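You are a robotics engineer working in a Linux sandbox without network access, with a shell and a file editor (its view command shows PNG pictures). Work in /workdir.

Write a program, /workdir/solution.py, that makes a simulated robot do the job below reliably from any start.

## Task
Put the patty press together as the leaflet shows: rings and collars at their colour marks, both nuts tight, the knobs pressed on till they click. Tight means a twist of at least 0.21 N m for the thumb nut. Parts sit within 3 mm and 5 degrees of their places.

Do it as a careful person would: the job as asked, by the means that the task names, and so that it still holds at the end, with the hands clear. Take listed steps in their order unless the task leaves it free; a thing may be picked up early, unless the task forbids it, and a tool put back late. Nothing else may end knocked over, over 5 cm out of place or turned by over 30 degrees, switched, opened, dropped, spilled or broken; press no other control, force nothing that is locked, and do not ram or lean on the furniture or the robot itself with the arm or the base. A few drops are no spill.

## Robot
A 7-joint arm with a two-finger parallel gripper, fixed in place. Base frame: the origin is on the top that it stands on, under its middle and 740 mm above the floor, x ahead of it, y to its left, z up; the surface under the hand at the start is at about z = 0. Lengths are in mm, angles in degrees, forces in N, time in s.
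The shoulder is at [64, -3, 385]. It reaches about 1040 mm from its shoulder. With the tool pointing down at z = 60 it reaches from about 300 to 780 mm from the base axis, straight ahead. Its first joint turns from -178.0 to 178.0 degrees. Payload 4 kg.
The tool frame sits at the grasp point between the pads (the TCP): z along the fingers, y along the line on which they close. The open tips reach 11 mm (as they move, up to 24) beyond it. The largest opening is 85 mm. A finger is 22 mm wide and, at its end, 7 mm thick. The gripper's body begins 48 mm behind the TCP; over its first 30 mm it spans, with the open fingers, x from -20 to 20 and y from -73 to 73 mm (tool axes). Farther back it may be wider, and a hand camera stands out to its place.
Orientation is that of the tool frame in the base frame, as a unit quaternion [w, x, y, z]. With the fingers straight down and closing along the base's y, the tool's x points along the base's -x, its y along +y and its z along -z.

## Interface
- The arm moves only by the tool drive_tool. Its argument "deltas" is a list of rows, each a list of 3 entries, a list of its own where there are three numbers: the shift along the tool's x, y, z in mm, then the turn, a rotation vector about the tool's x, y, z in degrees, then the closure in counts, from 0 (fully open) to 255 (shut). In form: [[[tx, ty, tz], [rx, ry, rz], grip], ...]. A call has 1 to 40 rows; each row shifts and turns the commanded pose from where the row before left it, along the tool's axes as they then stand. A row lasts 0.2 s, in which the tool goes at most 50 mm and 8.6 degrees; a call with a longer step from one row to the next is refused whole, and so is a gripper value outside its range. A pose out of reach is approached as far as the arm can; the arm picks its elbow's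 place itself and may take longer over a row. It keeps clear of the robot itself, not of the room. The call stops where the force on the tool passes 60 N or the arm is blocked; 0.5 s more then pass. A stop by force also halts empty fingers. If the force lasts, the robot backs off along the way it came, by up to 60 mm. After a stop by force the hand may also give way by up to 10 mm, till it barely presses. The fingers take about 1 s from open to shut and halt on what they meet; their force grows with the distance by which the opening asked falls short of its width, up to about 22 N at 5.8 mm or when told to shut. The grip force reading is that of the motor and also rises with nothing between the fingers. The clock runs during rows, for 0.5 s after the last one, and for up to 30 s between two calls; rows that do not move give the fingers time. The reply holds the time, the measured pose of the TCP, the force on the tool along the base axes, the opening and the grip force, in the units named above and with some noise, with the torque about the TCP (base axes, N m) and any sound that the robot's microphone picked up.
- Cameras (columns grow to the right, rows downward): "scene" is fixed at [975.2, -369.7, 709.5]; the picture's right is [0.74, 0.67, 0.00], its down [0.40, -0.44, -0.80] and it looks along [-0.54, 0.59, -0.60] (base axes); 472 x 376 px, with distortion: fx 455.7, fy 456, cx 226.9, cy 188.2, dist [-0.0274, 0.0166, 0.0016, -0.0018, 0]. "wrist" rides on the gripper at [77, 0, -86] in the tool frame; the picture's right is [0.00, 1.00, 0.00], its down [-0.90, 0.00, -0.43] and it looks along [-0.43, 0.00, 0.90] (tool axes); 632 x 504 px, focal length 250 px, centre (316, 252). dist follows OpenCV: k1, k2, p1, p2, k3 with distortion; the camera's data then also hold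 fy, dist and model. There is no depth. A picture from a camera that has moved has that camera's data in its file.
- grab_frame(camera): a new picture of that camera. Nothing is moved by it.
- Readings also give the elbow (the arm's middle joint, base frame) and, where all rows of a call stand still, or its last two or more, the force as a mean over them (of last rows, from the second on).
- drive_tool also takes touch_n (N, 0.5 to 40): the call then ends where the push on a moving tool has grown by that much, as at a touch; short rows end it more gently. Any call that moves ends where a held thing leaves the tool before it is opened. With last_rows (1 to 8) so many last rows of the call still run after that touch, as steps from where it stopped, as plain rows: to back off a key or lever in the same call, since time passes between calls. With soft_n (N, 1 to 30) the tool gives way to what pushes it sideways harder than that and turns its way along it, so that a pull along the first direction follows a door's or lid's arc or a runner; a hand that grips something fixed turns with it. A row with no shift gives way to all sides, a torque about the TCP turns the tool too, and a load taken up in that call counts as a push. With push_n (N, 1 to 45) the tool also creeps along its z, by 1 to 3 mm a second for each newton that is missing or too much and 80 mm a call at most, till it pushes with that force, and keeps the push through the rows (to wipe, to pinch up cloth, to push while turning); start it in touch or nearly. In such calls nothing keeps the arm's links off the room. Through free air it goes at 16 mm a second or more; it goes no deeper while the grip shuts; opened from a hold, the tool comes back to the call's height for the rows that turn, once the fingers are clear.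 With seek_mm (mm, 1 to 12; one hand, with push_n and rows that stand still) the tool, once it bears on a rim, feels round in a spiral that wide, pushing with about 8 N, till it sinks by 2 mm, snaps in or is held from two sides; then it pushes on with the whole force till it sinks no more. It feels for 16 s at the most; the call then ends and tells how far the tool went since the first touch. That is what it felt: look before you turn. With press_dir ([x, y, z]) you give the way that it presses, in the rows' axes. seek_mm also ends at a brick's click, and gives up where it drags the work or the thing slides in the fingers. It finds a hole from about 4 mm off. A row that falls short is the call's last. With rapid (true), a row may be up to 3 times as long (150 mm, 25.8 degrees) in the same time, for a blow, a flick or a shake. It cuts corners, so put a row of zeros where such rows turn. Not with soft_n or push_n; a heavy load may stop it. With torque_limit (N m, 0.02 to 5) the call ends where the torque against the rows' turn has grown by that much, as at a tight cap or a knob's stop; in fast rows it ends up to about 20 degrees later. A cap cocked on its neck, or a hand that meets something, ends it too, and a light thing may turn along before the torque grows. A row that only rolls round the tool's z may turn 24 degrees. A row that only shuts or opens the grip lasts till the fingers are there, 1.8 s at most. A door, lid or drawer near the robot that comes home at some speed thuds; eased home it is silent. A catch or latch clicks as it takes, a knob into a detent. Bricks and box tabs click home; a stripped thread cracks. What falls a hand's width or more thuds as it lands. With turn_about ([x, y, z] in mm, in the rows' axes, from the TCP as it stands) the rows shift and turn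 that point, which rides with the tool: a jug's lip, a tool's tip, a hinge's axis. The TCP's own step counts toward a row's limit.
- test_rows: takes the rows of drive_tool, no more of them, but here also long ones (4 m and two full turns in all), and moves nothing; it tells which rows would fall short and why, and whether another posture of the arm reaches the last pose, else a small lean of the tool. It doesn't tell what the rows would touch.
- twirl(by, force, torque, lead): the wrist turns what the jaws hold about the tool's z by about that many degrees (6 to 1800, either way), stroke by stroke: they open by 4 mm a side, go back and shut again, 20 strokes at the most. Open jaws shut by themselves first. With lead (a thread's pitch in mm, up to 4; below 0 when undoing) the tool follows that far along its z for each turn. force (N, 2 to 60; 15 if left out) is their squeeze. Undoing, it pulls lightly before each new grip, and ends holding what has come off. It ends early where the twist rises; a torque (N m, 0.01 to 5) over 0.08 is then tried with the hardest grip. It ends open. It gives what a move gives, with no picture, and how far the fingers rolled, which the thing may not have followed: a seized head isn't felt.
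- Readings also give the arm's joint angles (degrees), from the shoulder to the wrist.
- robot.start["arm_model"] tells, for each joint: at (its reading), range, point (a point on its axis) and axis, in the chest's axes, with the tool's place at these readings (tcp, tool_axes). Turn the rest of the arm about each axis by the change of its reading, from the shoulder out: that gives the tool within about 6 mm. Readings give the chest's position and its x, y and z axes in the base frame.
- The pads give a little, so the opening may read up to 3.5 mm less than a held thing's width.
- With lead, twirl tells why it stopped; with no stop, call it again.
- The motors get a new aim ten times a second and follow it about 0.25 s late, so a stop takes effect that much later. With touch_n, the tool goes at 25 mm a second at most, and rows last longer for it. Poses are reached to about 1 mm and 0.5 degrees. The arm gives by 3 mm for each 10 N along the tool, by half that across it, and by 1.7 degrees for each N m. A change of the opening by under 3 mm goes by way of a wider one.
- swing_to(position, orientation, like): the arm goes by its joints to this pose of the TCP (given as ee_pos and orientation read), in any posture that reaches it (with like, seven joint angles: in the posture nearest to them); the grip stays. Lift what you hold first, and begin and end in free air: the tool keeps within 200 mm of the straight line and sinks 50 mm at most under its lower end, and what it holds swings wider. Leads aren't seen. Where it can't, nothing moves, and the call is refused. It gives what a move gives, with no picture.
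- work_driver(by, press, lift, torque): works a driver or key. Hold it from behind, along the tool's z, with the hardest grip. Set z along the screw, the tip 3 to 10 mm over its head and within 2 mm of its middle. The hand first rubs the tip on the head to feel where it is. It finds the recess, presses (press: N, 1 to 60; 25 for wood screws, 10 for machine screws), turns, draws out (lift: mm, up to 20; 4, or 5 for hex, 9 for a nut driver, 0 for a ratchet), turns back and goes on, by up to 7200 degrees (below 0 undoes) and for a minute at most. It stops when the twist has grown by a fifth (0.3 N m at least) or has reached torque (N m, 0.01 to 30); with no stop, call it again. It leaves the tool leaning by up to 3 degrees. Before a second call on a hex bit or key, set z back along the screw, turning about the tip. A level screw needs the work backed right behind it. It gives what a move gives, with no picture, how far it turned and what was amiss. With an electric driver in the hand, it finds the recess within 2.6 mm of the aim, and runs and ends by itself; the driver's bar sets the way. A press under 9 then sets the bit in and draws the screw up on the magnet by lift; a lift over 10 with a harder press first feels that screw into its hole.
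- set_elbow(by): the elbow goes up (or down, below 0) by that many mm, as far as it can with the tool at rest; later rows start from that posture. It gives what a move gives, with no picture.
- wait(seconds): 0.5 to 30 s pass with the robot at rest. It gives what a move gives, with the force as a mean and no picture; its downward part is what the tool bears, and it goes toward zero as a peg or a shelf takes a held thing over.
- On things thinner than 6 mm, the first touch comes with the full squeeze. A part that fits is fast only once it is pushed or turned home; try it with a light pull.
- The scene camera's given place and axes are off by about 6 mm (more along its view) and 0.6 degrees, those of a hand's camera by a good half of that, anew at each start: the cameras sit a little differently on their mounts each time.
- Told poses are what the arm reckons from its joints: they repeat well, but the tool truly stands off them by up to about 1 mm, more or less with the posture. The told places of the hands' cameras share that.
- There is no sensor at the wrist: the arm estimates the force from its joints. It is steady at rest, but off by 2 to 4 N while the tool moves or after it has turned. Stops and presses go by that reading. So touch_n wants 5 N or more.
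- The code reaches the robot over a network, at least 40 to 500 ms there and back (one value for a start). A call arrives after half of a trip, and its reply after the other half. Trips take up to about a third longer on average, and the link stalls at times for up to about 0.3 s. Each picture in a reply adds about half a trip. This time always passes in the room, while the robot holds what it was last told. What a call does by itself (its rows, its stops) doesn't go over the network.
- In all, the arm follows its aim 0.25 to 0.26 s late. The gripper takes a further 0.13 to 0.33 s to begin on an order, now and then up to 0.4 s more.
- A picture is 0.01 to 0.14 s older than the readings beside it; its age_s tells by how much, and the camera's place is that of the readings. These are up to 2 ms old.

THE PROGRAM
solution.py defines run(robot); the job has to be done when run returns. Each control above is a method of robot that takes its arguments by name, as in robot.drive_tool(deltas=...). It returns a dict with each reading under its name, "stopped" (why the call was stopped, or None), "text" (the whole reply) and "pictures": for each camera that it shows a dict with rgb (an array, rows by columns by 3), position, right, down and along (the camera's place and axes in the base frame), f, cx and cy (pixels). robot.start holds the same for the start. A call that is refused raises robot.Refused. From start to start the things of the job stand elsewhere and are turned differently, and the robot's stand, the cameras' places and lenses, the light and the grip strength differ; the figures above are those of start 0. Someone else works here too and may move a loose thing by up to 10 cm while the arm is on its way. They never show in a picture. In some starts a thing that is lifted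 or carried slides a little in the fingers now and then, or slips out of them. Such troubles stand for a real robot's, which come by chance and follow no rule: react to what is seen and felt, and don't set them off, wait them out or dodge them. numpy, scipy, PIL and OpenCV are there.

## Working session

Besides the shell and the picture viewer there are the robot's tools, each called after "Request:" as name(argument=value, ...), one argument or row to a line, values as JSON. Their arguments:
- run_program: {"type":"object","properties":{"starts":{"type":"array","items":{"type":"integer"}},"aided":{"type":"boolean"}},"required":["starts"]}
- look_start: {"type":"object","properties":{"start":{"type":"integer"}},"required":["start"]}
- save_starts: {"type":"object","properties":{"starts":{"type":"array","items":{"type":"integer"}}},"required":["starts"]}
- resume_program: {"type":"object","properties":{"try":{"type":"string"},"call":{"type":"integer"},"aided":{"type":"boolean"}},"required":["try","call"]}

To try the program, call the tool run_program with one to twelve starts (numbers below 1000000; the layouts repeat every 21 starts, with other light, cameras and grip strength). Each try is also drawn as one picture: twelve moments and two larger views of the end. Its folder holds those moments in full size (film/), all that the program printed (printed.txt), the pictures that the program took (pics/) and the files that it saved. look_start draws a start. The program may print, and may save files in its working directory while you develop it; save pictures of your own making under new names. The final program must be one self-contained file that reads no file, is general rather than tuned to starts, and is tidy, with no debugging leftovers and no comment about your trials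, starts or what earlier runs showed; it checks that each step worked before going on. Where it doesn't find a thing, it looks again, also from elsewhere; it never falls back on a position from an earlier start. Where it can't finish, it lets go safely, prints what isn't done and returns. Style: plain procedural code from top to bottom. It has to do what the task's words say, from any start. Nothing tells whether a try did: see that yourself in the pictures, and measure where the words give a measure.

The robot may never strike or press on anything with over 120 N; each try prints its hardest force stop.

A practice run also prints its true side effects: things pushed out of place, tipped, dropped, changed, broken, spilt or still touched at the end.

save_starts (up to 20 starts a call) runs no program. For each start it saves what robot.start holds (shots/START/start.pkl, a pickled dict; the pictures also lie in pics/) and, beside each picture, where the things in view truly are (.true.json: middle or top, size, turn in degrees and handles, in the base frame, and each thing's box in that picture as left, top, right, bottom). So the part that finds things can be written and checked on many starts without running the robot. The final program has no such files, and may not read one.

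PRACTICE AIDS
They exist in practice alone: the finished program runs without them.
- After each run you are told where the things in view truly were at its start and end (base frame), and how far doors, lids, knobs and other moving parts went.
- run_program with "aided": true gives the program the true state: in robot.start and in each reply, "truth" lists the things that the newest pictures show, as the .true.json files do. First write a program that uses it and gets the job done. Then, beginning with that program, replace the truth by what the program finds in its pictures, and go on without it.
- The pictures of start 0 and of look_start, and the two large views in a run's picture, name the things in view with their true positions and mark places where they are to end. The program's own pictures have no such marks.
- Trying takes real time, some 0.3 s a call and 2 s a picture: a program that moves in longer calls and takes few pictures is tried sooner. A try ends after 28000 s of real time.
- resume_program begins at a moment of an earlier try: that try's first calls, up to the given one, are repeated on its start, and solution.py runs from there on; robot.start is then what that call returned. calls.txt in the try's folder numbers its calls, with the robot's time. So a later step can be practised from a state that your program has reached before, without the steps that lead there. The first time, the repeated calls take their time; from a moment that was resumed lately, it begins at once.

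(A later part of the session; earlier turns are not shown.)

Request:
run_program(
  starts=[252,254,256,257,259,261,262,263,266,267,271,272],
  aided=true,
)

```text
start 252: the program ran to its end; ended at 1226 s after 632 calls; force stops 0; side effects: none; picture: runs/031_start252/film.png
truly, at the start (base frame, mm): press base middle [356.0, 166.0, 49.0], turned -87.0 degrees; mould disc middle [-194.0, 282.0, 6.0], turned 113.0 degrees; red mould ring middle [139.0, 271.0, 24.0], turned -1.0 degrees; press plunger middle [-166.0, 359.0, 42.0], turned -4.0 degrees; red stem collar middle [610.0, 160.0, 15.0], turned 124.0 degrees; mould disc middle [245.0, 118.0, 6.0], turned 39.0 degrees; yellow mould ring middle [-52.0, 270.0, 24.0], turned 0.0 degrees; press plunger middle [-39.0, 347.0, 50.0], turned 130.0 degrees; yellow stem collar middle [657.0, 194.0, 15.0], turned 75.0 degrees; mould disc middle [52.0, 389.0, 14.0], turned -82.0 degrees; green mould ring middle [46.0, 272.0, 24.0], turned -114.0 degrees; press plunger middle [366.0, 350.0, 42.0], turned -177.0 degrees; green stem collar middle [563.0, 132.0, 15.0], turned 2.0 degrees; spacer sleeve middle [447.0, 373.0, 29.0], turned -168.0 degrees; spacer sleeve middle [795.0, 130.0, 29.0], turned 76.0 degrees; press bridge middle [725.0, 275.0, 25.0], turned 90.0 degrees
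truly, at the end (base frame, mm): press base middle [356.0, 166.0, 49.0], turned -87.0 degrees; red mould ring middle [354.0, 235.0, 30.0], turned 9.0 degrees; press plunger middle [356.0, 167.0, 67.0], turned 167.0 degrees; red stem collar middle [353.0, 235.0, 89.0], turned 109.0 degrees; yellow mould ring middle [356.0, 168.0, 30.0], turned -150.0 degrees; press plunger middle [353.0, 236.0, 67.0], turned 74.0 degrees; yellow stem collar middle [356.0, 168.0, 89.0], turned 69.0 degrees; green mould ring middle [360.0, 99.0, 30.0], turned -173.0 degrees; press plunger middle [360.0, 100.0, 67.0], turned 154.0 degrees; green stem collar middle [360.0, 100.0, 89.0], turned -5.0 degrees; spacer sleeve middle [349.0, 287.0, 43.0], turned 88.0 degrees; spacer sleeve middle [363.0, 47.0, 43.0], turned -47.0 degrees; press bridge middle [357.0, 167.0, 77.0], turned 93.0 degrees; plunger knob middle [353.0, 236.0, 111.0], turned -114.0 degrees; plunger knob middle [356.0, 167.0, 111.0], turned -33.0 degrees; plunger knob middle [360.0, 100.0, 111.0], turned -77.0 degrees
The press is put together.
20 fitted; cpu 159 rss 334 | search8@34; DROP ring@133; insertfail@134; notfitted ring@136; search0@140; DROP plunger@169; insertfail@170; notfitted plunger@172; search0@176; setdown True@227; search2@236; DROP plunger@250; insertfail@251; notfitted plunger@253; search2@261; DROP sleeve@308; insertfail@309; notfitted sleeve@311; search2@319; setdown True@335; search0@340; DROP bridge@370; insertfail@371; notfitted bridge@373; search6@389; DROP nut@419; insertfail@420; notfitted nut@422; search0@426; DROP collar@554; insertfail@555; notfitted collar@557; search0@561

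start 254: the program ran to its end; ended at 1196 s after 511 calls; force stops 0; side effects: none; picture: runs/031_start254/film.png
truly, at the start (base frame, mm): press base middle [488.0, 14.0, 49.0], turned -45.0 degrees; mould disc middle [138.0, 383.0, 6.0], turned -67.0 degrees; red mould ring middle [341.0, 16.0, 16.0], turned 29.0 degrees; press plunger middle [221.0, 377.0, 47.0], turned 96.0 degrees; red stem collar middle [591.0, -266.0, 15.0], turned -18.0 degrees; mould disc middle [352.0, 298.0, 14.0], turned -45.0 degrees; yellow mould ring middle [190.0, 263.0, 24.0], turned -45.0 degrees; press plunger middle [297.0, 119.0, 50.0], turned -112.0 degrees; yellow stem collar middle [584.0, -327.0, 15.0], turned -111.0 degrees; mould disc middle [350.0, -129.0, 6.0], turned -51.0 degrees; green mould ring middle [351.0, 191.0, 24.0], turned -126.0 degrees; press plunger middle [260.0, 290.0, 50.0], turned -122.0 degrees; green stem collar middle [465.0, -184.0, 7.0], turned -156.0 degrees; spacer sleeve middle [466.0, -262.0, 29.0], turned -28.0 degrees; spacer sleeve middle [651.0, -28.0, 29.0], turned 33.0 degrees; press bridge middle [742.0, -283.0, 25.0], turned 45.0 degrees
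truly, at the end (base frame, mm): press base middle [488.0, 14.0, 49.0], turned -45.0 degrees; red mould ring middle [441.0, 62.0, 30.0], turned 8.0 degrees; press plunger middle [537.0, -36.0, 67.0], turned -48.0 degrees; red stem collar middle [591.0, -266.0, 15.0], turned -18.0 degrees; yellow mould ring middle [490.0, 14.0, 30.0], turned -106.0 degrees; press plunger middle [490.0, 14.0, 67.0], turned -121.0 degrees; yellow stem collar middle [584.0, -327.0, 15.0], turned -111.0 degrees; green mould ring middle [537.0, -35.0, 30.0], turned 161.0 degrees; press plunger middle [441.0, 62.0, 67.0], turned -132.0 degrees; green stem collar middle [465.0, -184.0, 7.0], turned -156.0 degrees; spacer sleeve middle [454.0, -6.0, 24.0], turned 12.0 degrees; spacer sleeve middle [403.0, 100.0, 43.0], turned -162.0 degrees; press bridge middle [742.0, -283.0, 25.0], turned 45.0 degrees; plunger knob middle [550.0, -173.0, 21.0], turned -66.0 degrees; plunger knob middle [626.0, -216.0, 21.0], turned -45.0 degrees; plunger knob middle [663.0, -286.0, 21.0], turned -144.0 degrees
Not done: no pale sleeve was found. Still to be fitted: sleeve, bridge, nut, nut, collar, collar, collar, knob, knob, knob
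10 fitted; cpu 477 rss 451 | search8@34; DROP disc@44; insertfail@45; notfitted disc@47; search0@51; setdown True@100; search0@105; setdown True@121; search0@126; slid plunger [ 0.1 -0.   1.3]@207; DROP sleeve@259; insertfail@260; notfitted sleeve@262; search16['sleeve']@299; search16@364; nomove@364; search8@385; pickfail sleeve@387; search16['sleeve']@426; search32['sleeve']@509

start 256: the program ran to its end; ended at 1043 s after 597 calls; force stops 0; side effects: none; picture: runs/031_start256/film.png
truly, at the start (base frame, mm): press base middle [331.0, 250.0, 49.0], turned 91.0 degrees; mould disc middle [-25.0, 410.0, 14.0], turned 86.0 degrees; red mould ring middle [108.0, 295.0, 24.0], turned 30.0 degrees; press plunger middle [-221.0, 389.0, 42.0], turned 25.0 degrees; red stem collar middle [520.0, 122.0, 11.0], turned -111.0 degrees; mould disc middle [208.0, 371.0, 6.0], turned -28.0 degrees; yellow mould ring middle [-155.0, 268.0, 23.0], turned -10.0 degrees; press plunger middle [269.0, 61.0, 42.0], turned -30.0 degrees; yellow stem collar middle [580.0, 144.0, 15.0], turned -75.0 degrees; mould disc middle [-32.0, 237.0, 14.0], turned -5.0 degrees; green mould ring middle [-35.0, 317.0, 24.0], turned 105.0 degrees; press plunger middle [89.0, 403.0, 50.0], turned -17.0 degrees; green stem collar middle [421.0, 208.0, 7.0], turned 127.0 degrees; spacer sleeve middle [597.0, -17.0, 29.0], turned 89.0 degrees; spacer sleeve middle [430.0, 98.0, 29.0], turned 153.0 degrees; press bridge middle [675.0, 275.0, 25.0], turned 90.0 degrees
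truly, at the end (base frame, mm): press base middle [331.0, 250.0, 49.0], turned 91.0 degrees; red mould ring middle [332.0, 183.0, 30.0], turned 3.0 degrees; press plunger middle [331.0, 250.0, 67.0], turned -154.0 degrees; red stem collar middle [332.0, 184.0, 89.0], turned -90.0 degrees; yellow mould ring middle [332.0, 250.0, 30.0], turned -125.0 degrees; press plunger middle [332.0, 184.0, 67.0], turned -30.0 degrees; yellow stem collar middle [331.0, 250.0, 89.0], turned 156.0 degrees; green mould ring middle [331.0, 319.0, 30.0], turned -35.0 degrees; press plunger middle [330.0, 318.0, 67.0], turned 45.0 degrees; green stem collar middle [330.0, 319.0, 89.0], turned 153.0 degrees; spacer sleeve middle [329.0, 371.0, 43.0], turned 71.0 degrees; spacer sleeve middle [334.0, 130.0, 43.0], turned 164.0 degrees; press bridge middle [331.0, 251.0, 77.0], turned 91.0 degrees; plunger knob middle [332.0, 184.0, 111.0], turned 75.0 degrees; plunger knob middle [331.0, 250.0, 111.0], turned -17.0 degrees; plunger knob middle [330.0, 318.0, 111.0], turned -172.0 degrees
The press is put together.
20 fitted; cpu 113 rss 338 | search8@34; pickfail disc@55; search0@60; DROP plunger@159; insertfail@160; notfitted plunger@162; search0@166; setdown True@219; search0@224; DROP collar@406; insertfail@407; notfitted collar@409; search6@425; slid knob [0.  0.  3.9]@486; DROP knob@503; insertfail@504; notfitted knob@506; search2@514; pickfail knob@523; search2@532; setdown False@540; setdown False@540; setdown True@545; search2@554; pickfail knob@556; slid knob [1.6 0.1 1.8]@567; setdown True@570; search0@575

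start 257: the program ran to its end; ended at 2058 s after 1060 calls; force stops 0; side effects: pr collar1 on the floor; picture: runs/031_start257/film.png
truly, at the start (base frame, mm): press base middle [335.0, 355.0, 49.0], turned 0.0 degrees; mould disc middle [50.0, 290.0, 14.0], turned 90.0 degrees; red mould ring middle [135.0, 353.0, 24.0], turned -27.0 degrees; press plunger middle [-68.0, 393.0, 50.0], turned -118.0 degrees; red stem collar middle [593.0, 244.0, 15.0], turned -129.0 degrees; mould disc middle [219.0, 249.0, 6.0], turned -26.0 degrees; yellow mould ring middle [-193.0, 299.0, 16.0], turned 153.0 degrees; press plunger middle [58.0, 464.0, 50.0], turned -157.0 degrees; yellow stem collar middle [633.0, 182.0, 15.0], turned -129.0 degrees; mould disc middle [209.0, 129.0, 6.0], turned -91.0 degrees; green mould ring middle [28.0, 378.0, 24.0], turned 119.0 degrees; press plunger middle [369.0, 147.0, 42.0], turned 178.0 degrees; green stem collar middle [553.0, 236.0, 15.0], turned 88.0 degrees; spacer sleeve middle [327.0, 198.0, 29.0], turned -80.0 degrees; spacer sleeve middle [423.0, 213.0, 29.0], turned -124.0 degrees; press bridge middle [725.0, 325.0, 25.0], turned 90.0 degrees
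truly, at the end (base frame, mm): press base middle [335.0, 355.0, 49.0], turned 0.0 degrees; red mould ring middle [268.0, 355.0, 30.0], turned -69.0 degrees; press plunger middle [403.0, 356.0, 67.0], turned -154.0 degrees; red stem collar middle [267.0, 355.0, 89.0], turned -48.0 degrees; yellow mould ring middle [335.0, 355.0, 30.0], turned 1.0 degrees; press plunger middle [334.0, 355.0, 67.0], turned 113.0 degrees; green mould ring middle [404.0, 355.0, 30.0], turned 64.0 degrees; press plunger middle [268.0, 355.0, 67.0], turned -141.0 degrees; green stem collar middle [550.0, 237.0, 15.0], turned 87.0 degrees; spacer sleeve middle [215.0, 355.0, 43.0], turned -36.0 degrees; spacer sleeve middle [455.0, 354.0, 43.0], turned -116.0 degrees; press bridge middle [335.0, 356.0, 77.0], turned 180.0 degrees; plunger knob middle [535.0, 318.0, 21.0], turned 100.0 degrees; plunger knob middle [593.0, 291.0, 21.0], turned -1.0 degrees; plunger knob middle [640.0, 270.0, 21.0], turned 96.0 degrees; thumb nut middle [455.0, 355.0, 90.0], turned 31.0 degrees
Not done: no yellow collar was found. Still to be fitted: collar, collar, knob, knob, knob
15 fitted; cpu 462 rss 446 | search6@30; DROP plunger@164; insertfail@165; notfitted plunger@167; search4@179; DROP plunger@208; insertfail@209; notfitted plunger@211; search6@227; DROP bridge@293; insertfail@294; notfitted bridge@296; search8@316; setdown True@391; search2@400; DROP collar@469; insertfail@470; notfitted collar@472; search12@500; pickfail collar@504; search8@525; pickfail collar@527; search16['collar']@563; nomove@571; search16['collar']@611; nomove@619; search8@640; pickfail collar@644; search16['collar']@681; search32@763; nomove@763; search16['collar']@802; nomove@810; search16['collar']@849; nomove@858; search16@896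; pickfail collar@904; search16['collar']@941; travelfail@962; search32['collar']@1034

start 259: the program ran to its end; ended at 1110 s after 588 calls; force stops 0; side effects: none; picture: runs/031_start259/film.png
truly, at the start (base frame, mm): press base middle [351.0, 262.0, 49.0], turned 84.0 degrees; mould disc middle [-219.0, 450.0, 6.0], turned -39.0 degrees; red mould ring middle [100.0, 294.0, 24.0], turned 171.0 degrees; press plunger middle [-49.0, 444.0, 50.0], turned -43.0 degrees; red stem collar middle [552.0, 167.0, 7.0], turned 134.0 degrees; mould disc middle [185.0, 235.0, 6.0], turned -136.0 degrees; yellow mould ring middle [-165.0, 330.0, 21.0], turned 106.0 degrees; press plunger middle [73.0, 388.0, 50.0], turned -31.0 degrees; yellow stem collar middle [632.0, 195.0, 15.0], turned -16.0 degrees; mould disc middle [169.0, 386.0, 6.0], turned -103.0 degrees; green mould ring middle [-30.0, 329.0, 24.0], turned 179.0 degrees; green stem collar middle [485.0, 220.0, 15.0], turned 0.0 degrees; spacer sleeve middle [567.0, 570.0, 29.0], turned 19.0 degrees; spacer sleeve middle [763.0, 374.0, 29.0], turned 41.0 degrees; press bridge middle [675.0, 325.0, 25.0], turned 90.0 degrees; plunger knob middle [485.0, 290.0, 21.0], turned 0.0 degrees
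truly, at the end (base frame, mm): press base middle [351.0, 262.0, 49.0], turned 84.0 degrees; red mould ring middle [345.0, 195.0, 30.0], turned 62.0 degrees; press plunger middle [344.0, 195.0, 67.0], turned -174.0 degrees; red stem collar middle [344.0, 195.0, 89.0], turned 156.0 degrees; yellow mould ring middle [352.0, 262.0, 30.0], turned 16.0 degrees; press plunger middle [351.0, 262.0, 67.0], turned -122.0 degrees; yellow stem collar middle [351.0, 262.0, 89.0], turned -39.0 degrees; green mould ring middle [358.0, 330.0, 30.0], turned 48.0 degrees; press plunger middle [357.0, 330.0, 67.0], turned -131.0 degrees; green stem collar middle [358.0, 330.0, 89.0], turned 20.0 degrees; spacer sleeve middle [363.0, 382.0, 43.0], turned 19.0 degrees; spacer sleeve middle [339.0, 143.0, 43.0], turned -40.0 degrees; press bridge middle [352.0, 263.0, 77.0], turned 84.0 degrees; plunger knob middle [344.0, 195.0, 111.0], turned -2.0 degrees; plunger knob middle [357.0, 330.0, 111.0], turned 93.0 degrees; plunger knob middle [351.0, 262.0, 111.0], turned -102.0 degrees
The press is put together.
20 fitted; cpu 136 rss 351 | search12@42; DROP disc@52; insertfail@53; notfitted disc@55; search0@59; DROP plunger@173; insertfail@174; notfitted plunger@176; search0@180; DROP plunger@209; insertfail@210; notfitted plunger@212; search0@216; DROP sleeve@262; insertfail@263; notfitted sleeve@265; search0@269; slid sleeve [ 0.5 -0.1 -2. ]@281; nobase@283; nobase@288; pickfail sleeve@291; search0@295; setdown True@311; search0@316; DROP bridge@348; insertfail@349; notfitted bridge@351; search2@359; DROP nut@391; insertfail@392; notfitted nut@394; search0@398; slid nut [0.  0.  2.4]@408

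start 261: the program ran to its end; ended at 1375 s after 714 calls; force stops 0; side effects: none; picture: runs/031_start261/film.png
truly, at the start (base frame, mm): press base middle [496.0, 18.0, 49.0], turned -40.0 degrees; red mould ring middle [332.0, 159.0, 24.0], turned 40.0 degrees; press plunger middle [153.0, 362.0, 42.0], turned -27.0 degrees; red stem collar middle [563.0, -261.0, 15.0], turned 52.0 degrees; mould disc middle [330.0, -82.0, 6.0], turned 178.0 degrees; yellow mould ring middle [260.0, 253.0, 24.0], turned -158.0 degrees; press plunger middle [287.0, -7.0, 42.0], turned -131.0 degrees; yellow stem collar middle [604.0, -283.0, 15.0], turned -60.0 degrees; mould disc middle [449.0, -133.0, 6.0], turned 179.0 degrees; green mould ring middle [339.0, 307.0, 24.0], turned -147.0 degrees; press plunger middle [409.0, 234.0, 50.0], turned -56.0 degrees; green stem collar middle [500.0, -174.0, 7.0], turned -75.0 degrees; spacer sleeve middle [768.0, -361.0, 10.0], turned 40.0 degrees; spacer sleeve middle [711.0, -216.0, 37.0], turned -57.0 degrees; press bridge middle [743.0, -283.0, 25.0], turned 45.0 degrees; plunger knob middle [583.0, -173.0, 21.0], turned -45.0 degrees
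truly, at the end (base frame, mm): press base middle [496.0, 18.0, 49.0], turned -40.0 degrees; red mould ring middle [445.0, 63.0, 30.0], turned -20.0 degrees; press plunger middle [549.0, -24.0, 67.0], turned -75.0 degrees; yellow mould ring middle [496.0, 19.0, 30.0], turned 178.0 degrees; press plunger middle [496.0, 19.0, 67.0], turned -90.0 degrees; yellow stem collar middle [496.0, 19.0, 89.0], turned -1.0 degrees; green mould ring middle [549.0, -24.0, 30.0], turned 141.0 degrees; press plunger middle [444.0, 62.0, 67.0], turned 24.0 degrees; green stem collar middle [533.0, -69.0, 21.0], turned 29.0 degrees; spacer sleeve middle [589.0, -59.0, 43.0], turned 71.0 degrees; spacer sleeve middle [404.0, 96.0, 43.0], turned 168.0 degrees; press bridge middle [497.0, 18.0, 77.0], turned 141.0 degrees; plunger knob middle [583.0, -173.0, 21.0], turned -45.0 degrees; plunger knob middle [627.0, -216.0, 21.0], turned -45.0 degrees; plunger knob middle [670.0, -259.0, 21.0], turned -45.0 degrees; thumb nut middle [404.0, 95.0, 90.0], turned 141.0 degrees
Not done: no green collar was found. Still to be fitted: collar, knob, knob, knob
16 fitted; cpu 168 rss 421 | search6@30; pickfail disc@38; search0@43; travelfail@111; insertfail@111; notfitted ring@113; search0@117; DROP ring@163; insertfail@164; notfitted ring@166; search4@178; DROP plunger@208; insertfail@209; notfitted plunger@211; search0@215; setdown True@232; search0@237; DROP plunger@284; insertfail@285; notfitted plunger@287; search2@295; DROP sleeve@324; insertfail@325; notfitted sleeve@327; search0@331; setdown True@365; search0@370; DROP sleeve@382; insertfail@383; notfitted sleeve@385; search8@405; slid bridge [ 0.1  0.1 -1. ]@435; pickfail nut@492; search0@497; pickfail nut@501; search0@506; slid collar [-0.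   0.1 -1.6]@558; DROP collar@592; insertfail@593; notfitted collar@595; search16['collar']@634; search32['collar']@712

start 262: the program ran to its end; ended at 1581 s after 830 calls; force stops 0; side effects: pr knob0 on the floor; picture: runs/031_start262/film.png
truly, at the start (base frame, mm): press base middle [346.0, 372.0, 49.0], turned -5.0 degrees; mould disc middle [-175.0, 310.0, 6.0], turned 81.0 degrees; red mould ring middle [122.0, 320.0, 24.0], turned 0.0 degrees; press plunger middle [-75.0, 455.0, 50.0], turned 59.0 degrees; red stem collar middle [577.0, 207.0, 15.0], turned -114.0 degrees; mould disc middle [239.0, 230.0, 6.0], turned -107.0 degrees; yellow mould ring middle [-92.0, 298.0, 24.0], turned -114.0 degrees; press plunger middle [21.0, 447.0, 50.0], turned 15.0 degrees; yellow stem collar middle [651.0, 220.0, 15.0], turned 0.0 degrees; mould disc middle [347.0, 189.0, 6.0], turned 78.0 degrees; green mould ring middle [10.0, 299.0, 24.0], turned 172.0 degrees; press plunger middle [122.0, 420.0, 50.0], turned 0.0 degrees; green stem collar middle [507.0, 244.0, 15.0], turned 12.0 degrees; spacer sleeve middle [546.0, 122.0, 29.0], turned 82.0 degrees; spacer sleeve middle [369.0, 270.0, 29.0], turned -20.0 degrees; press bridge middle [725.0, 325.0, 25.0], turned 90.0 degrees
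truly, at the end (base frame, mm): press base middle [346.0, 372.0, 49.0], turned -5.0 degrees; red mould ring middle [278.0, 379.0, 30.0], turned -82.0 degrees; press plunger middle [346.0, 372.0, 67.0], turned -20.0 degrees; red stem collar middle [279.0, 379.0, 89.0], turned -56.0 degrees; yellow mould ring middle [346.0, 372.0, 30.0], turned 145.0 degrees; press plunger middle [278.0, 379.0, 67.0], turned -19.0 degrees; yellow stem collar middle [346.0, 372.0, 89.0], turned 95.0 degrees; green mould ring middle [415.0, 367.0, 30.0], turned 113.0 degrees; press plunger middle [414.0, 367.0, 67.0], turned -70.0 degrees; green stem collar middle [415.0, 367.0, 89.0], turned 7.0 degrees; spacer sleeve middle [466.0, 361.0, 43.0], turned 39.0 degrees; spacer sleeve middle [226.0, 383.0, 43.0], turned 44.0 degrees; press bridge middle [347.0, 373.0, 77.0], turned 175.0 degrees; plunger knob middle [278.0, 379.0, 111.0], turned 31.0 degrees; plunger knob middle [346.0, 372.0, 111.0], turned -93.0 degrees; thumb nut middle [465.0, 361.0, 90.0], turned 115.0 degrees
Not done: no black knob was found. Still to be fitted: knob
19 fitted; cpu 357 rss 414 | search4@26; DROP disc@54; insertfail@55; notfitted disc@57; search2@65; DROP disc@95; insertfail@97; notfitted disc@99; search12@127; setdown True@143; search2@152; setdown True@167; search0@172; pickfail plunger@250; search16['plunger']@288; search10@357; DROP sleeve@402; insertfail@403; notfitted sleeve@405; search0@409; bump@418; pickfail sleeve@418; search0@423; setdown False@435; setdown False@435; setdown True@441; search0@446; pickfail sleeve@458; search0@464; setdown True@482; search0@487; slid sleeve [-0.1  0.1  2.8]@504; DROP knob@677; insertfail@678; notfitted knob@680; search16['knob']@716; search32['knob']@828

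start 263: the program ran to its end; ended at 1323 s after 697 calls; force stops 0; side effects: none; picture: runs/031_start263/film.png
truly, at the start (base frame, mm): press base middle [339.0, 369.0, 49.0], turned -5.0 degrees; mould disc middle [196.0, 87.0, 6.0], turned -4.0 degrees; red mould ring middle [139.0, 274.0, 24.0], turned -166.0 degrees; press plunger middle [-119.0, 389.0, 46.0], turned -171.0 degrees; red stem collar middle [586.0, 161.0, 11.0], turned 175.0 degrees; mould disc middle [235.0, 217.0, 6.0], turned -36.0 degrees; yellow mould ring middle [-58.0, 257.0, 24.0], turned 179.0 degrees; press plunger middle [-177.0, 294.0, 42.0], turned 158.0 degrees; yellow stem collar middle [662.0, 186.0, 15.0], turned -113.0 degrees; mould disc middle [399.0, 136.0, 6.0], turned 103.0 degrees; green mould ring middle [30.0, 320.0, 24.0], turned 110.0 degrees; press plunger middle [338.0, 212.0, 42.0], turned -88.0 degrees; green stem collar middle [543.0, 186.0, 15.0], turned 90.0 degrees; spacer sleeve middle [391.0, 224.0, 29.0], turned -95.0 degrees; spacer sleeve middle [533.0, 531.0, 29.0], turned 3.0 degrees; press bridge middle [725.0, 325.0, 25.0], turned 90.0 degrees
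truly, at the end (base frame, mm): press base middle [339.0, 369.0, 49.0], turned -5.0 degrees; red mould ring middle [272.0, 376.0, 30.0], turned 43.0 degrees; press plunger middle [407.0, 365.0, 67.0], turned 85.0 degrees; red stem collar middle [272.0, 375.0, 89.0], turned -109.0 degrees; yellow mould ring middle [340.0, 369.0, 30.0], turned 123.0 degrees; press plunger middle [340.0, 370.0, 67.0], turned 54.0 degrees; yellow stem collar middle [339.0, 370.0, 89.0], turned -101.0 degrees; green mould ring middle [407.0, 365.0, 30.0], turned 23.0 degrees; press plunger middle [272.0, 375.0, 67.0], turned -81.0 degrees; green stem collar middle [407.0, 366.0, 89.0], turned 82.0 degrees; spacer sleeve middle [219.0, 380.0, 43.0], turned -56.0 degrees; spacer sleeve middle [459.0, 360.0, 43.0], turned -102.0 degrees; press bridge middle [340.0, 369.0, 77.0], turned 176.0 degrees; plunger knob middle [405.0, 322.0, 28.0], turned -15.0 degrees; plunger knob middle [272.0, 375.0, 111.0], turned 22.0 degrees; plunger knob middle [340.0, 370.0, 111.0], turned 40.0 degrees
Not done: no black knob was found. Still to be fitted: knob
19 fitted; cpu 218 rss 429 | search8@34; travelfail@43; insertfail@43; notfitted disc@45; search0@49; DROP disc@77; insertfail@79; notfitted disc@81; search0@85; DROP ring@131; insertfail@132; notfitted ring@134; search0@138; slid ring [ 2.9 -0.1  8.3]@167; travelfail@274; insertfail@274; search0@279; pickfail sleeve@289; search2@299; slid bridge [ 0.1  0.1 -1.6]@331; DROP nut@390; insertfail@391; notfitted nut@393; search2@401; setdown True@415; search2@424; setdown True@479; search0@484; DROP knob@562; insertfail@563; notfitted knob@565; search16['knob']@602; search32['knob']@695

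start 266: the program ran to its end; ended at 1604 s after 790 calls; force stops 0; side effects: none; picture: runs/031_start266/film.png
truly, at the start (base frame, mm): press base middle [339.0, 384.0, 49.0], turned 5.0 degrees; red mould ring middle [126.0, 323.0, 24.0], turned -2.0 degrees; press plunger middle [-180.0, 288.0, 42.0], turned -2.0 degrees; red stem collar middle [575.0, 162.0, 11.0], turned -2.0 degrees; mould disc middle [-60.0, 368.0, 14.0], turned 21.0 degrees; yellow mould ring middle [-31.0, 447.0, 24.0], turned -12.0 degrees; press plunger middle [42.0, 426.0, 50.0], turned -2.0 degrees; yellow stem collar middle [658.0, 195.0, 15.0], turned 169.0 degrees; mould disc middle [230.0, 238.0, 6.0], turned 147.0 degrees; green mould ring middle [39.0, 326.0, 24.0], turned -2.0 degrees; press plunger middle [145.0, 426.0, 50.0], turned 140.0 degrees; green stem collar middle [535.0, 220.0, 15.0], turned 0.0 degrees; spacer sleeve middle [447.0, 177.0, 29.0], turned -121.0 degrees; spacer sleeve middle [460.0, 225.0, 29.0], turned 146.0 degrees; press bridge middle [725.0, 325.0, 25.0], turned 90.0 degrees; plunger knob middle [513.0, 279.0, 21.0], turned 45.0 degrees
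truly, at the end (base frame, mm): press base middle [339.0, 384.0, 49.0], turned 5.0 degrees; red mould ring middle [271.0, 378.0, 30.0], turned -4.0 degrees; press plunger middle [408.0, 391.0, 67.0], turned -12.0 degrees; red stem collar middle [271.0, 379.0, 89.0], turned 21.0 degrees; yellow mould ring middle [339.0, 385.0, 30.0], turned 9.0 degrees; press plunger middle [339.0, 385.0, 67.0], turned -42.0 degrees; yellow stem collar middle [339.0, 385.0, 89.0], turned -167.0 degrees; green mould ring middle [407.0, 391.0, 30.0], turned -74.0 degrees; press plunger middle [271.0, 379.0, 67.0], turned 101.0 degrees; green stem collar middle [441.0, 379.0, 25.0], turned -114.0 degrees; spacer sleeve middle [219.0, 375.0, 43.0], turned -125.0 degrees; spacer sleeve middle [459.0, 394.0, 43.0], turned -64.0 degrees; press bridge middle [340.0, 384.0, 77.0], turned -175.0 degrees; plunger knob middle [350.0, 251.0, 13.0], turned 81.0 degrees; plunger knob middle [596.0, 290.0, 21.0], turned 0.0 degrees; plunger knob middle [662.0, 293.0, 21.0], turned -84.0 degrees
Not done: no green collar was found. Still to be fitted: collar, knob, knob, knob
16 fitted; cpu 309 rss 451 | search8@34; DROP disc@82; insertfail@83; notfitted disc@85; search2@93; DROP plunger@207; insertfail@208; notfitted plunger@210; search2@218; setdown True@236; search6@253; DROP bridge@318; insertfail@319; notfitted bridge@321; search4['nut', 'knob']@333; search2@405; setdown True@461; search0@466; DROP collar@510; insertfail@511; notfitted collar@513; search8@533; nomove@533; search0@538; nomove@538; setdown True@551; search0@556; nomove@556; search16['collar']@594; search0@605; nomove@605; search16['collar']@642; search8@670; nomove@670; search16['collar']@709; search32['collar']@788

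start 267: the program ran to its end; ended at 1852 s after 887 calls; force stops 1, the hardest at 62 N; side effects: none; picture: runs/031_start267/film.png
truly, at the start (base frame, mm): press base middle [235.0, 305.0, 49.0], turned 0.0 degrees; mould disc middle [-278.0, 184.0, 6.0], turned -66.0 degrees; red mould ring middle [53.0, 296.0, 24.0], turned 100.0 degrees; press plunger middle [-267.0, 381.0, 42.0], turned -107.0 degrees; red stem collar middle [518.0, 161.0, 15.0], turned -33.0 degrees; mould disc middle [-141.0, 356.0, 14.0], turned 91.0 degrees; yellow mould ring middle [-152.0, 270.0, 24.0], turned 0.0 degrees; press plunger middle [-46.0, 395.0, 50.0], turned -123.0 degrees; yellow stem collar middle [559.0, 148.0, 15.0], turned 8.0 degrees; mould disc middle [319.0, 142.0, 6.0], turned -40.0 degrees; green mould ring middle [-33.0, 284.0, 24.0], turned -89.0 degrees; press plunger middle [192.0, 203.0, 42.0], turned -11.0 degrees; green stem collar middle [417.0, 203.0, 15.0], turned -24.0 degrees; spacer sleeve middle [249.0, 390.0, 29.0], turned -21.0 degrees; spacer sleeve middle [545.0, 345.0, 37.0], turned -151.0 degrees; press bridge middle [618.0, 282.0, 25.0], turned 90.0 degrees
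truly, at the end (base frame, mm): press base middle [235.0, 305.0, 49.0], turned 0.0 degrees; red mould ring middle [167.0, 305.0, 30.0], turned 90.0 degrees; press plunger middle [302.0, 305.0, 67.0], turned 129.0 degrees; red stem collar middle [518.0, 161.0, 15.0], turned -33.0 degrees; yellow mould ring middle [234.0, 305.0, 30.0], turned -118.0 degrees; press plunger middle [167.0, 306.0, 67.0], turned -149.0 degrees; yellow stem collar middle [559.0, 148.0, 15.0], turned 8.0 degrees; green mould ring middle [303.0, 305.0, 30.0], turned -170.0 degrees; press plunger middle [233.0, 305.0, 67.0], turned -7.0 degrees; green stem collar middle [417.0, 203.0, 15.0], turned -24.0 degrees; spacer sleeve middle [355.0, 305.0, 43.0], turned -71.0 degrees; spacer sleeve middle [115.0, 305.0, 43.0], turned -107.0 degrees; press bridge middle [234.0, 306.0, 77.0], turned 180.0 degrees; plunger knob middle [426.0, 251.0, 21.0], turned -25.0 degrees; plunger knob middle [524.0, 225.0, 21.0], turned 4.0 degrees; plunger knob middle [560.0, 225.0, 21.0], turned -102.0 degrees
Not done: the black nut could not be put at its place. Still to be fitted: nut, collar, collar, collar, knob, knob, knob
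13 fitted; cpu 714 rss 358 | search4@26; DROP disc@36; insertfail@37; notfitted disc@39; travelfail@68; search4@71; pickfail disc@94; search2@103; setdown True@139; search2@148; setdown True@163; search0@168; DROP plunger@268; insertfail@269; notfitted plunger@271; search16['plunger']@311; disturbed False 5@329; insertfail@341; slid plunger [-26.1  -0.1  -8.6]@344; setdown True@349; search16['plunger']@387; DROP plunger@426; insertfail@427; notfitted plunger@429; search0@433; setdown True@449; search16['plunger']@488; search0@501; DROP sleeve@546; insertfail@547; notfitted sleeve@549; search0@553; DROP bridge@585; insertfail@586; notfitted bridge@588; search8['nut']@608; nobase@623; nobase@627; nobase@631; retry bridge 14@635; DROP nut@648; insertfail@649; notfitted nut@651; search8@671; pickfail nut@674; search0@678; nomove@725; search2@734; nomove@734; search2@743; nomove@743; search0@748; nomove@748; search0@753;

start 271: the program ran to its end; ended at 1406 s after 737 calls; force stops 0; side effects: none; picture: runs/031_start271/film.png
truly, at the start (base frame, mm): press base middle [403.0, 133.0, 49.0], turned -87.0 degrees; mould disc middle [-172.0, 449.0, 6.0], turned -67.0 degrees; red mould ring middle [237.0, 332.0, 16.0], turned -26.0 degrees; red stem collar middle [606.0, 159.0, 11.0], turned 173.0 degrees; mould disc middle [-48.0, 437.0, 14.0], turned -168.0 degrees; yellow mould ring middle [-52.0, 320.0, 24.0], turned 0.0 degrees; press plunger middle [42.0, 394.0, 50.0], turned 70.0 degrees; yellow stem collar middle [649.0, 216.0, 15.0], turned -3.0 degrees; mould disc middle [113.0, 374.0, 14.0], turned -83.0 degrees; green mould ring middle [35.0, 320.0, 24.0], turned 0.0 degrees; press plunger middle [252.0, 216.0, 42.0],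 turned 158.0 degrees; green stem collar middle [568.0, 172.0, 12.0], turned 5.0 degrees; spacer sleeve middle [801.0, 350.0, 29.0], turned 82.0 degrees; spacer sleeve middle [805.0, 395.0, 10.0], turned -93.0 degrees; press bridge middle [728.0, 317.0, 25.0], turned 87.0 degrees; plunger knob middle [537.0, 291.0, 21.0], turned -3.0 degrees
truly, at the end (base frame, mm): press base middle [403.0, 133.0, 49.0], turned -87.0 degrees; red mould ring middle [398.0, 201.0, 30.0], turned -78.0 degrees; press plunger middle [403.0, 132.0, 67.0], turned -118.0 degrees; red stem collar middle [398.0, 201.0, 89.0], turned 91.0 degrees; yellow mould ring middle [403.0, 133.0, 30.0], turned -172.0 degrees; press plunger middle [399.0, 201.0, 67.0], turned -24.0 degrees; yellow stem collar middle [402.0, 133.0, 89.0], turned -54.0 degrees; green mould ring middle [406.0, 65.0, 30.0], turned -146.0 degrees; press plunger middle [407.0, 65.0, 67.0], turned 172.0 degrees; green stem collar middle [407.0, 65.0, 89.0], turned 42.0 degrees; spacer sleeve middle [396.0, 253.0, 43.0], turned 12.0 degrees; spacer sleeve middle [410.0, 13.0, 43.0], turned 30.0 degrees; press bridge middle [403.0, 132.0, 77.0], turned 93.0 degrees; plunger knob middle [399.0, 201.0, 111.0], turned -35.0 degrees; plunger knob middle [403.0, 132.0, 111.0], turned 1.0 degrees; plunger knob middle [407.0, 65.0, 111.0], turned 140.0 degrees
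The press is put together.
20 fitted; cpu 167 rss 341 | search8@35; DROP disc@80; insertfail@81; notfitted disc@83; search6@99; slid disc [ 2.7  0.2 -1.6]@112; setdown True@115; search4@128; setdown True@144; search0@149; DROP plunger@229; insertfail@230; notfitted plunger@232; search2@240; setdown True@291; search0@296; DROP plunger@308; insertfail@309; notfitted plunger@311; search4@323; setdown True@338; search6@355; slid sleeve [ 3.9  0.2 -2.8]@404; setdown True@407; search0@412; DROP sleeve@424; insertfail@425; notfitted sleeve@427; search0@431; setdown True@448; search0@453; setdown True@592; search0@597; DROP collar@642; insertfail@643; notfitted collar@645; search0@649; DROP knob@693; insertfail@694; notfitted knob@696; search0@700

start 272: the program ran to its end; ended at 1682 s after 742 calls; force stops 0; side effects: none; picture: runs/031_start272/film.png
truly, at the start (base frame, mm): press base middle [335.0, 305.0, 49.0], turned 0.0 degrees; mould disc middle [153.0, 379.0, 14.0], turned -54.0 degrees; red mould ring middle [122.0, 270.0, 24.0], turned 0.0 degrees; press plunger middle [-34.0, 346.0, 50.0], turned -163.0 degrees; red stem collar middle [587.0, 148.0, 15.0], turned 179.0 degrees; mould disc middle [314.0, 68.0, 6.0], turned 52.0 degrees; yellow mould ring middle [-173.0, 289.0, 16.0], turned -148.0 degrees; press plunger middle [47.0, 390.0, 50.0], turned -24.0 degrees; yellow stem collar middle [654.0, 144.0, 15.0], turned 118.0 degrees; mould disc middle [372.0, 168.0, 6.0], turned 80.0 degrees; green mould ring middle [16.0, 273.0, 24.0], turned -93.0 degrees; press plunger middle [226.0, 153.0, 42.0], turned -35.0 degrees; green stem collar middle [492.0, 127.0, 7.0], turned 115.0 degrees; spacer sleeve middle [827.0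, 233.0, 29.0], turned -110.0 degrees; spacer sleeve middle [529.0, 456.0, 29.0], turned 94.0 degrees; press bridge middle [725.0, 275.0, 25.0], turned 90.0 degrees
truly, at the end (base frame, mm): press base middle [335.0, 304.0, 49.0], turned 0.0 degrees; red mould ring middle [268.0, 305.0, 30.0], turned 1.0 degrees; press plunger middle [267.0, 305.0, 67.0], turned 132.0 degrees; red stem collar middle [267.0, 306.0, 89.0], turned 178.0 degrees; yellow mould ring middle [335.0, 304.0, 30.0], turned 32.0 degrees; press plunger middle [335.0, 303.0, 67.0], turned -93.0 degrees; yellow stem collar middle [335.0, 304.0, 89.0], turned -169.0 degrees; green mould ring middle [404.0, 304.0, 30.0], turned 148.0 degrees; press plunger middle [404.0, 304.0, 67.0], turned -86.0 degrees; green stem collar middle [404.0, 304.0, 89.0], turned 123.0 degrees; spacer sleeve middle [455.0, 304.0, 43.0], turned 71.0 degrees; spacer sleeve middle [215.0, 305.0, 43.0], turned 100.0 degrees; press bridge middle [335.0, 304.0, 77.0], turned 180.0 degrees; plunger knob middle [335.0, 303.0, 111.0], turned 37.0 degrees; plunger knob middle [267.0, 305.0, 111.0], turned 35.0 degrees; plunger knob middle [404.0, 304.0, 111.0], turned 148.0 degrees
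The press is put together.
20 fitted; cpu 250 rss 363 | search8@36; DROP disc@81; insertfail@82; notfitted disc@84; search0@88; pickfail plunger@168; search4@182; DROP plunger@194; insertfail@195; notfitted plunger@197; search0@201; pickfail plunger@229; search2@240; slid plunger [ 1.2 -0.   9.3]@252; DROP bridge@323; insertfail@324; notfitted bridge@326; search10@350; bump@374; pickfail nut@374; search0@379; pickfail nut@387; search0@392; DROP knob@554; insertfail@555; notfitted knob@557; search16['knob']@594; DROP knob@629; insertfail@630; notfitted knob@632; search2@640; slid knob [-7.3  0.  -6.7]@650; setdown False@650; setdown False@650; setdown False@650; setdown False@650; setdown False@650; setdown False@650; setdown False@650; setdown False@650; setdown True@655; search0@660; setdown True@674; search0@679; setdown True@694; search2@703; setdown True@718; search0@723
```

```bash
cd /workdir; cat dev/near.py dev/replay.py; for s in 254 261 263; do grep -E '!!|== PUT' runs/031_start$s/log.txt | tail -4 | tr '\n' ';'; grep ' look ' runs/031_start$s/log.txt | tail -1; done; grep -B1 -A1 -E '^(262|595|565)|/(262|595|565) ' runs/031_start{254,261,263}/log.txt | grep look | cut -c1-80
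```

```text
# near.py RUN x y from to [n] : crops of the best views round a place
from lib import *
run=R(sys.argv[1]);loadstate(run,'end',False);p=np.array([float(sys.argv[2]),float(sys.argv[3]),15]);rad=float(sys.argv[6]) if len(sys.argv)>6 else 130
V=[loadview(run,n) for n in range(int(sys.argv[4]),int(sys.argv[5]),2)]
ring=p+circle(rad,0,20)[:,:3]
V=sorted([v for v in V if shows(without_robot(v),ring).mean()>.4 and shows(v,p)],key=lambda v:length(camera_of(v)[0]-p))[:3]
ims=[]
for v in V:
    u=project(v,ring);c=project(v,p);r=np.median(length(u-c))*1.1;s=200/r;M=np.array([[s,0,200-s*c[0]],[0,s,200-s*c[1]]])
    im=(255*(cv2.warpAffine(v.smooth*STEP,M,(400,400),flags=cv2.INTER_CUBIC).clip(0,255)/255)**.8).astype('uint8');cv2.putText(im,str(v.n),(2,14),0,.5,(255,255,0),1);ims.append(im)
sheet(ims,3)
# replay.py RUN CALL kind : replays the search that follows that call
from lib import *
import lib,re
run=R(sys.argv[1]);call=int(sys.argv[2]);kind=sys.argv[3]
L=[(int(re.match(r'\d+/(\d+)',l).group(1)),l) for l in open(run+'/log.txt') if re.match(r'\d+/\d+',l)]
sts=sorted(int(f.split('/c')[-1][:-3]) for f in glob.glob(run+'/c*.st'));st=max(s for s in sts if s<=call)
loadstate(run,f'c{st}')
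looks=[(c,int(l.split()[-1])) for c,l in L if ' look ' in l]
if not state.first_views: state.first_views=[loadview(run,n) for c,n in looks if c<=sts[0]][1:]
for c,l in L:
    if st<=c<=call and ' pick '+kind in l:
        p=np.array(re.search(r'\[(.*?)\]',l).group(1).split(),float)
        for q in state.loose:
            if q.kind==kind and length(q.pose[0]-p)<15: forget(q)
for p in state.loose: p.colour=COLOURS[p.kind] if p.colour not in MARK_COLOURS else p.colour
ns=[n for c,n in looks if c>call];V=[loadview(run,n) for n in ns[:int(__import__("os").environ.get("N",12))]]
while not 30<length(V[0].tool[0]-V[1].tool[0])<45: V.pop(0)
class Done(Exception): pass
n=[0]
def look_twice():
    if n[0]+2>len(V) or not 30<length(V[n[0]].tool[0]-V[n[0]+1].tool[0])<45: raise Done
    n[0]+=2;note_room(*V[n[0]-2:n[0]]);return V[n[0]-2:n[0]]
lib.travel=lib.best_lookout=lambda *a:None;lib.look_twice=look_twice
old=[id(p) for p in state.loose];keep=list(state.loose);t=time.time();print('missing',missing(),'views',[v.n for v in V])
try: search(missing(),look_twice(),V[0].tool[0])
except Done: print('ran out')
print(n,f'{time.time()-t:.0f}s',missing());ims=[]
for p in state.loose:
    if id(p) not in old:
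        print(p.kind,p.pose[0],angle_between(p.pose[1][:,2],UP).round(1),round(p.score,2));ims+=[crop(v,p.kind,p.pose,text=str(v.n)) for v in p.views[:4]]
        if len(sys.argv)>4:
            state.area=free_area();m=next_move([p],seats(p.kind,0));print(m and (m.cost,m.grip.lean,m.grip.width,angle_between(m.targets[1][0][:,2],UP)))
if ims: sheet(ims,4)
import resource;print("rss",resource.getrusage(0).ru_maxrss//1024)
810/385 !! search8;834/387 !! pickfail sleeve;922/426 !! search16['sleeve'];1163/509 !! search32['sleeve'];1195/511   look rss451 210
1164/593 !! insertfail;1165/595 !! notfitted collar;1226/634 !! search16['collar'];1372/712 !! search32['collar'];1374/714   look rss421 260
1045/565 !! notfitted knob;1102/602 !! search16['knob'];1163/627 == PUT knob black 68 cpu 140;1305/695 !! search32['knob'];1322/697   look rss429 251
runs/031_start254/log.txt-260/124   look rss326 46
runs/031_start254/log.txt:262/126   look rss326 47
runs/031_start254/log.txt:501/262   look rss326 94
runs/031_start261/log.txt-449/263   look rss325 97
runs/031_start261/log.txt:1119/565   look rss335 193
runs/031_start261/log.txt:1165/595   look rss335 203
runs/031_start263/log.txt:262/159   look rss328 61
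runs/031_start263/log.txt:1045/565   look rss328 188
runs/031_start263/log.txt-1096/596   look rss359 203
```

```bash
cd /workdir/dev && python near.py 031_start254 454 -6 95 150 60 && cp ../pics/a.png /tmp/p1.png && python near.py 031_start261 533 -69 204 250 60 && cp ../pics/a.png /tmp/p2.png && python near.py 031_start263 405 322 189 240 60 && python -c "
from PIL import Image;import numpy as np
I=np.vstack([np.array(Image.open(f)) for f in ('/tmp/p1.png','/tmp/p2.png','../pics/a.png')]);Image.fromarray(I).resize((900,900)).save('../pics/a.png')"; cat why2.py slips.py
```

```text
# why2.py RUN CALL kind colour x y z N : why a dropped part is (not) recognised
from lib import *
import re
run=R(sys.argv[1]);call=int(sys.argv[2]);kind,col=sys.argv[3:5];c=np.array(sys.argv[5:8],float);N=int(sys.argv[8])
L=[(int(re.match(r'\d+/(\d+)',l).group(1)),l) for l in open(run+'/log.txt') if re.match(r'\d+/\d+',l)]
sts=sorted(int(f.split('/c')[-1][:-3]) for f in glob.glob(run+'/c*.st'));st=max(s for s in sts if s<=call)
loadstate(run,f'c{st}')
for k,l in L:
    if st<=k<=call and ' pick '+kind in l:
        p=np.array(re.search(r'\[(.*?)\]',l).group(1).split(),float)
        for q in state.loose:
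            if q.kind==kind and length(q.pose[0]-p)<15: forget(q)
V=[loadview(run,int(l.split()[-1])) for k,l in [e for e in L if ' look ' in e[1] and e[0]>call][:N+1]]
while not 30<length(V[0].tool[0]-V[1].tool[0])<45: V.pop(0)
V=V[:N]
for a,b in zip(V[::2],V[1::2]): note_room(a,b)
ims=[]
for v in V[1::2]:
    v=unhidden(v);S=likely_spots(v,kind,col);k=[i for i,x in enumerate(S) if length((x-c)[:2])<45]
    G=[guess_at(v,kind,col,S[i],attitudes(kind,False),np.mean(levels_at(S[i]))) for i in k]
    print(v.n,'shows',shows(v,c),'ranks',k,np.round([g[0] for g in G],2))
    if not G: continue
    sc,g=best_of(G);W=best_views(V,to_world(g,UP*8))
    if len(W)<2: print('  views',len(W));continue
    s,p=pin_down(W,kind,col,g);y=recognise(W,kind,col,g)
    print('  ',[w.n for w in W],f'{s:.2f} outline {support(W,kind,col,p,True):.2f} nocol {support(W,kind,None,p):.2f}',middle_of(kind,p),angle_between(p[1][:,2],UP).round(),f'standing {standing_of(kind,s,p):.2f}',y[0],round(y[2],2),'furn',np.mean([sample(furniture_in(w),project(w,to_world(p,UP*8))) for w in W]),'new',is_new(kind,s,p))
    ims+=[crop(w,kind,p,200,text=f'{w.n} {s:.2f}') for w in W[:3]]
if ims: sheet(ims,9,sys.argv[9] if len(sys.argv)>9 else '/workdir/pics/a.png')
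import glob,re,sys
n=0;lift=0
for r in sorted(sum([glob.glob(f'/workdir/runs/{t}_*') for t in sys.argv[1:]],[])):
    try: L=open(r+'/log.txt').read().split('\n')
    except: continue
    n+=1;pick=None;t0=0
    for i,l in enumerate(L):
        if ' pick ' in l: pick=l
        if pick and re.search(r'w (0\.\d|-0\.\d)\b',l) and ('swing' in l or 'drive' in l):
            if any('DROP' in x for x in L[i:i+2]): pick=None;continue
            f=[x for x in L[i:] if 'searched' in x][:1]
            if 'swing' in l: print(r[-12:],re.sub(r'\s+',' ',re.sub(r't\d.*to','->',pick)),'| sw',re.sub(r'\s+',' ',l.split('[')[1]),'| found',re.sub(r'\s+',' ',f[0][-48:]) if f else '')
            else: lift+=1
            pick=None
print(n,'runs; in lift',lift)
```

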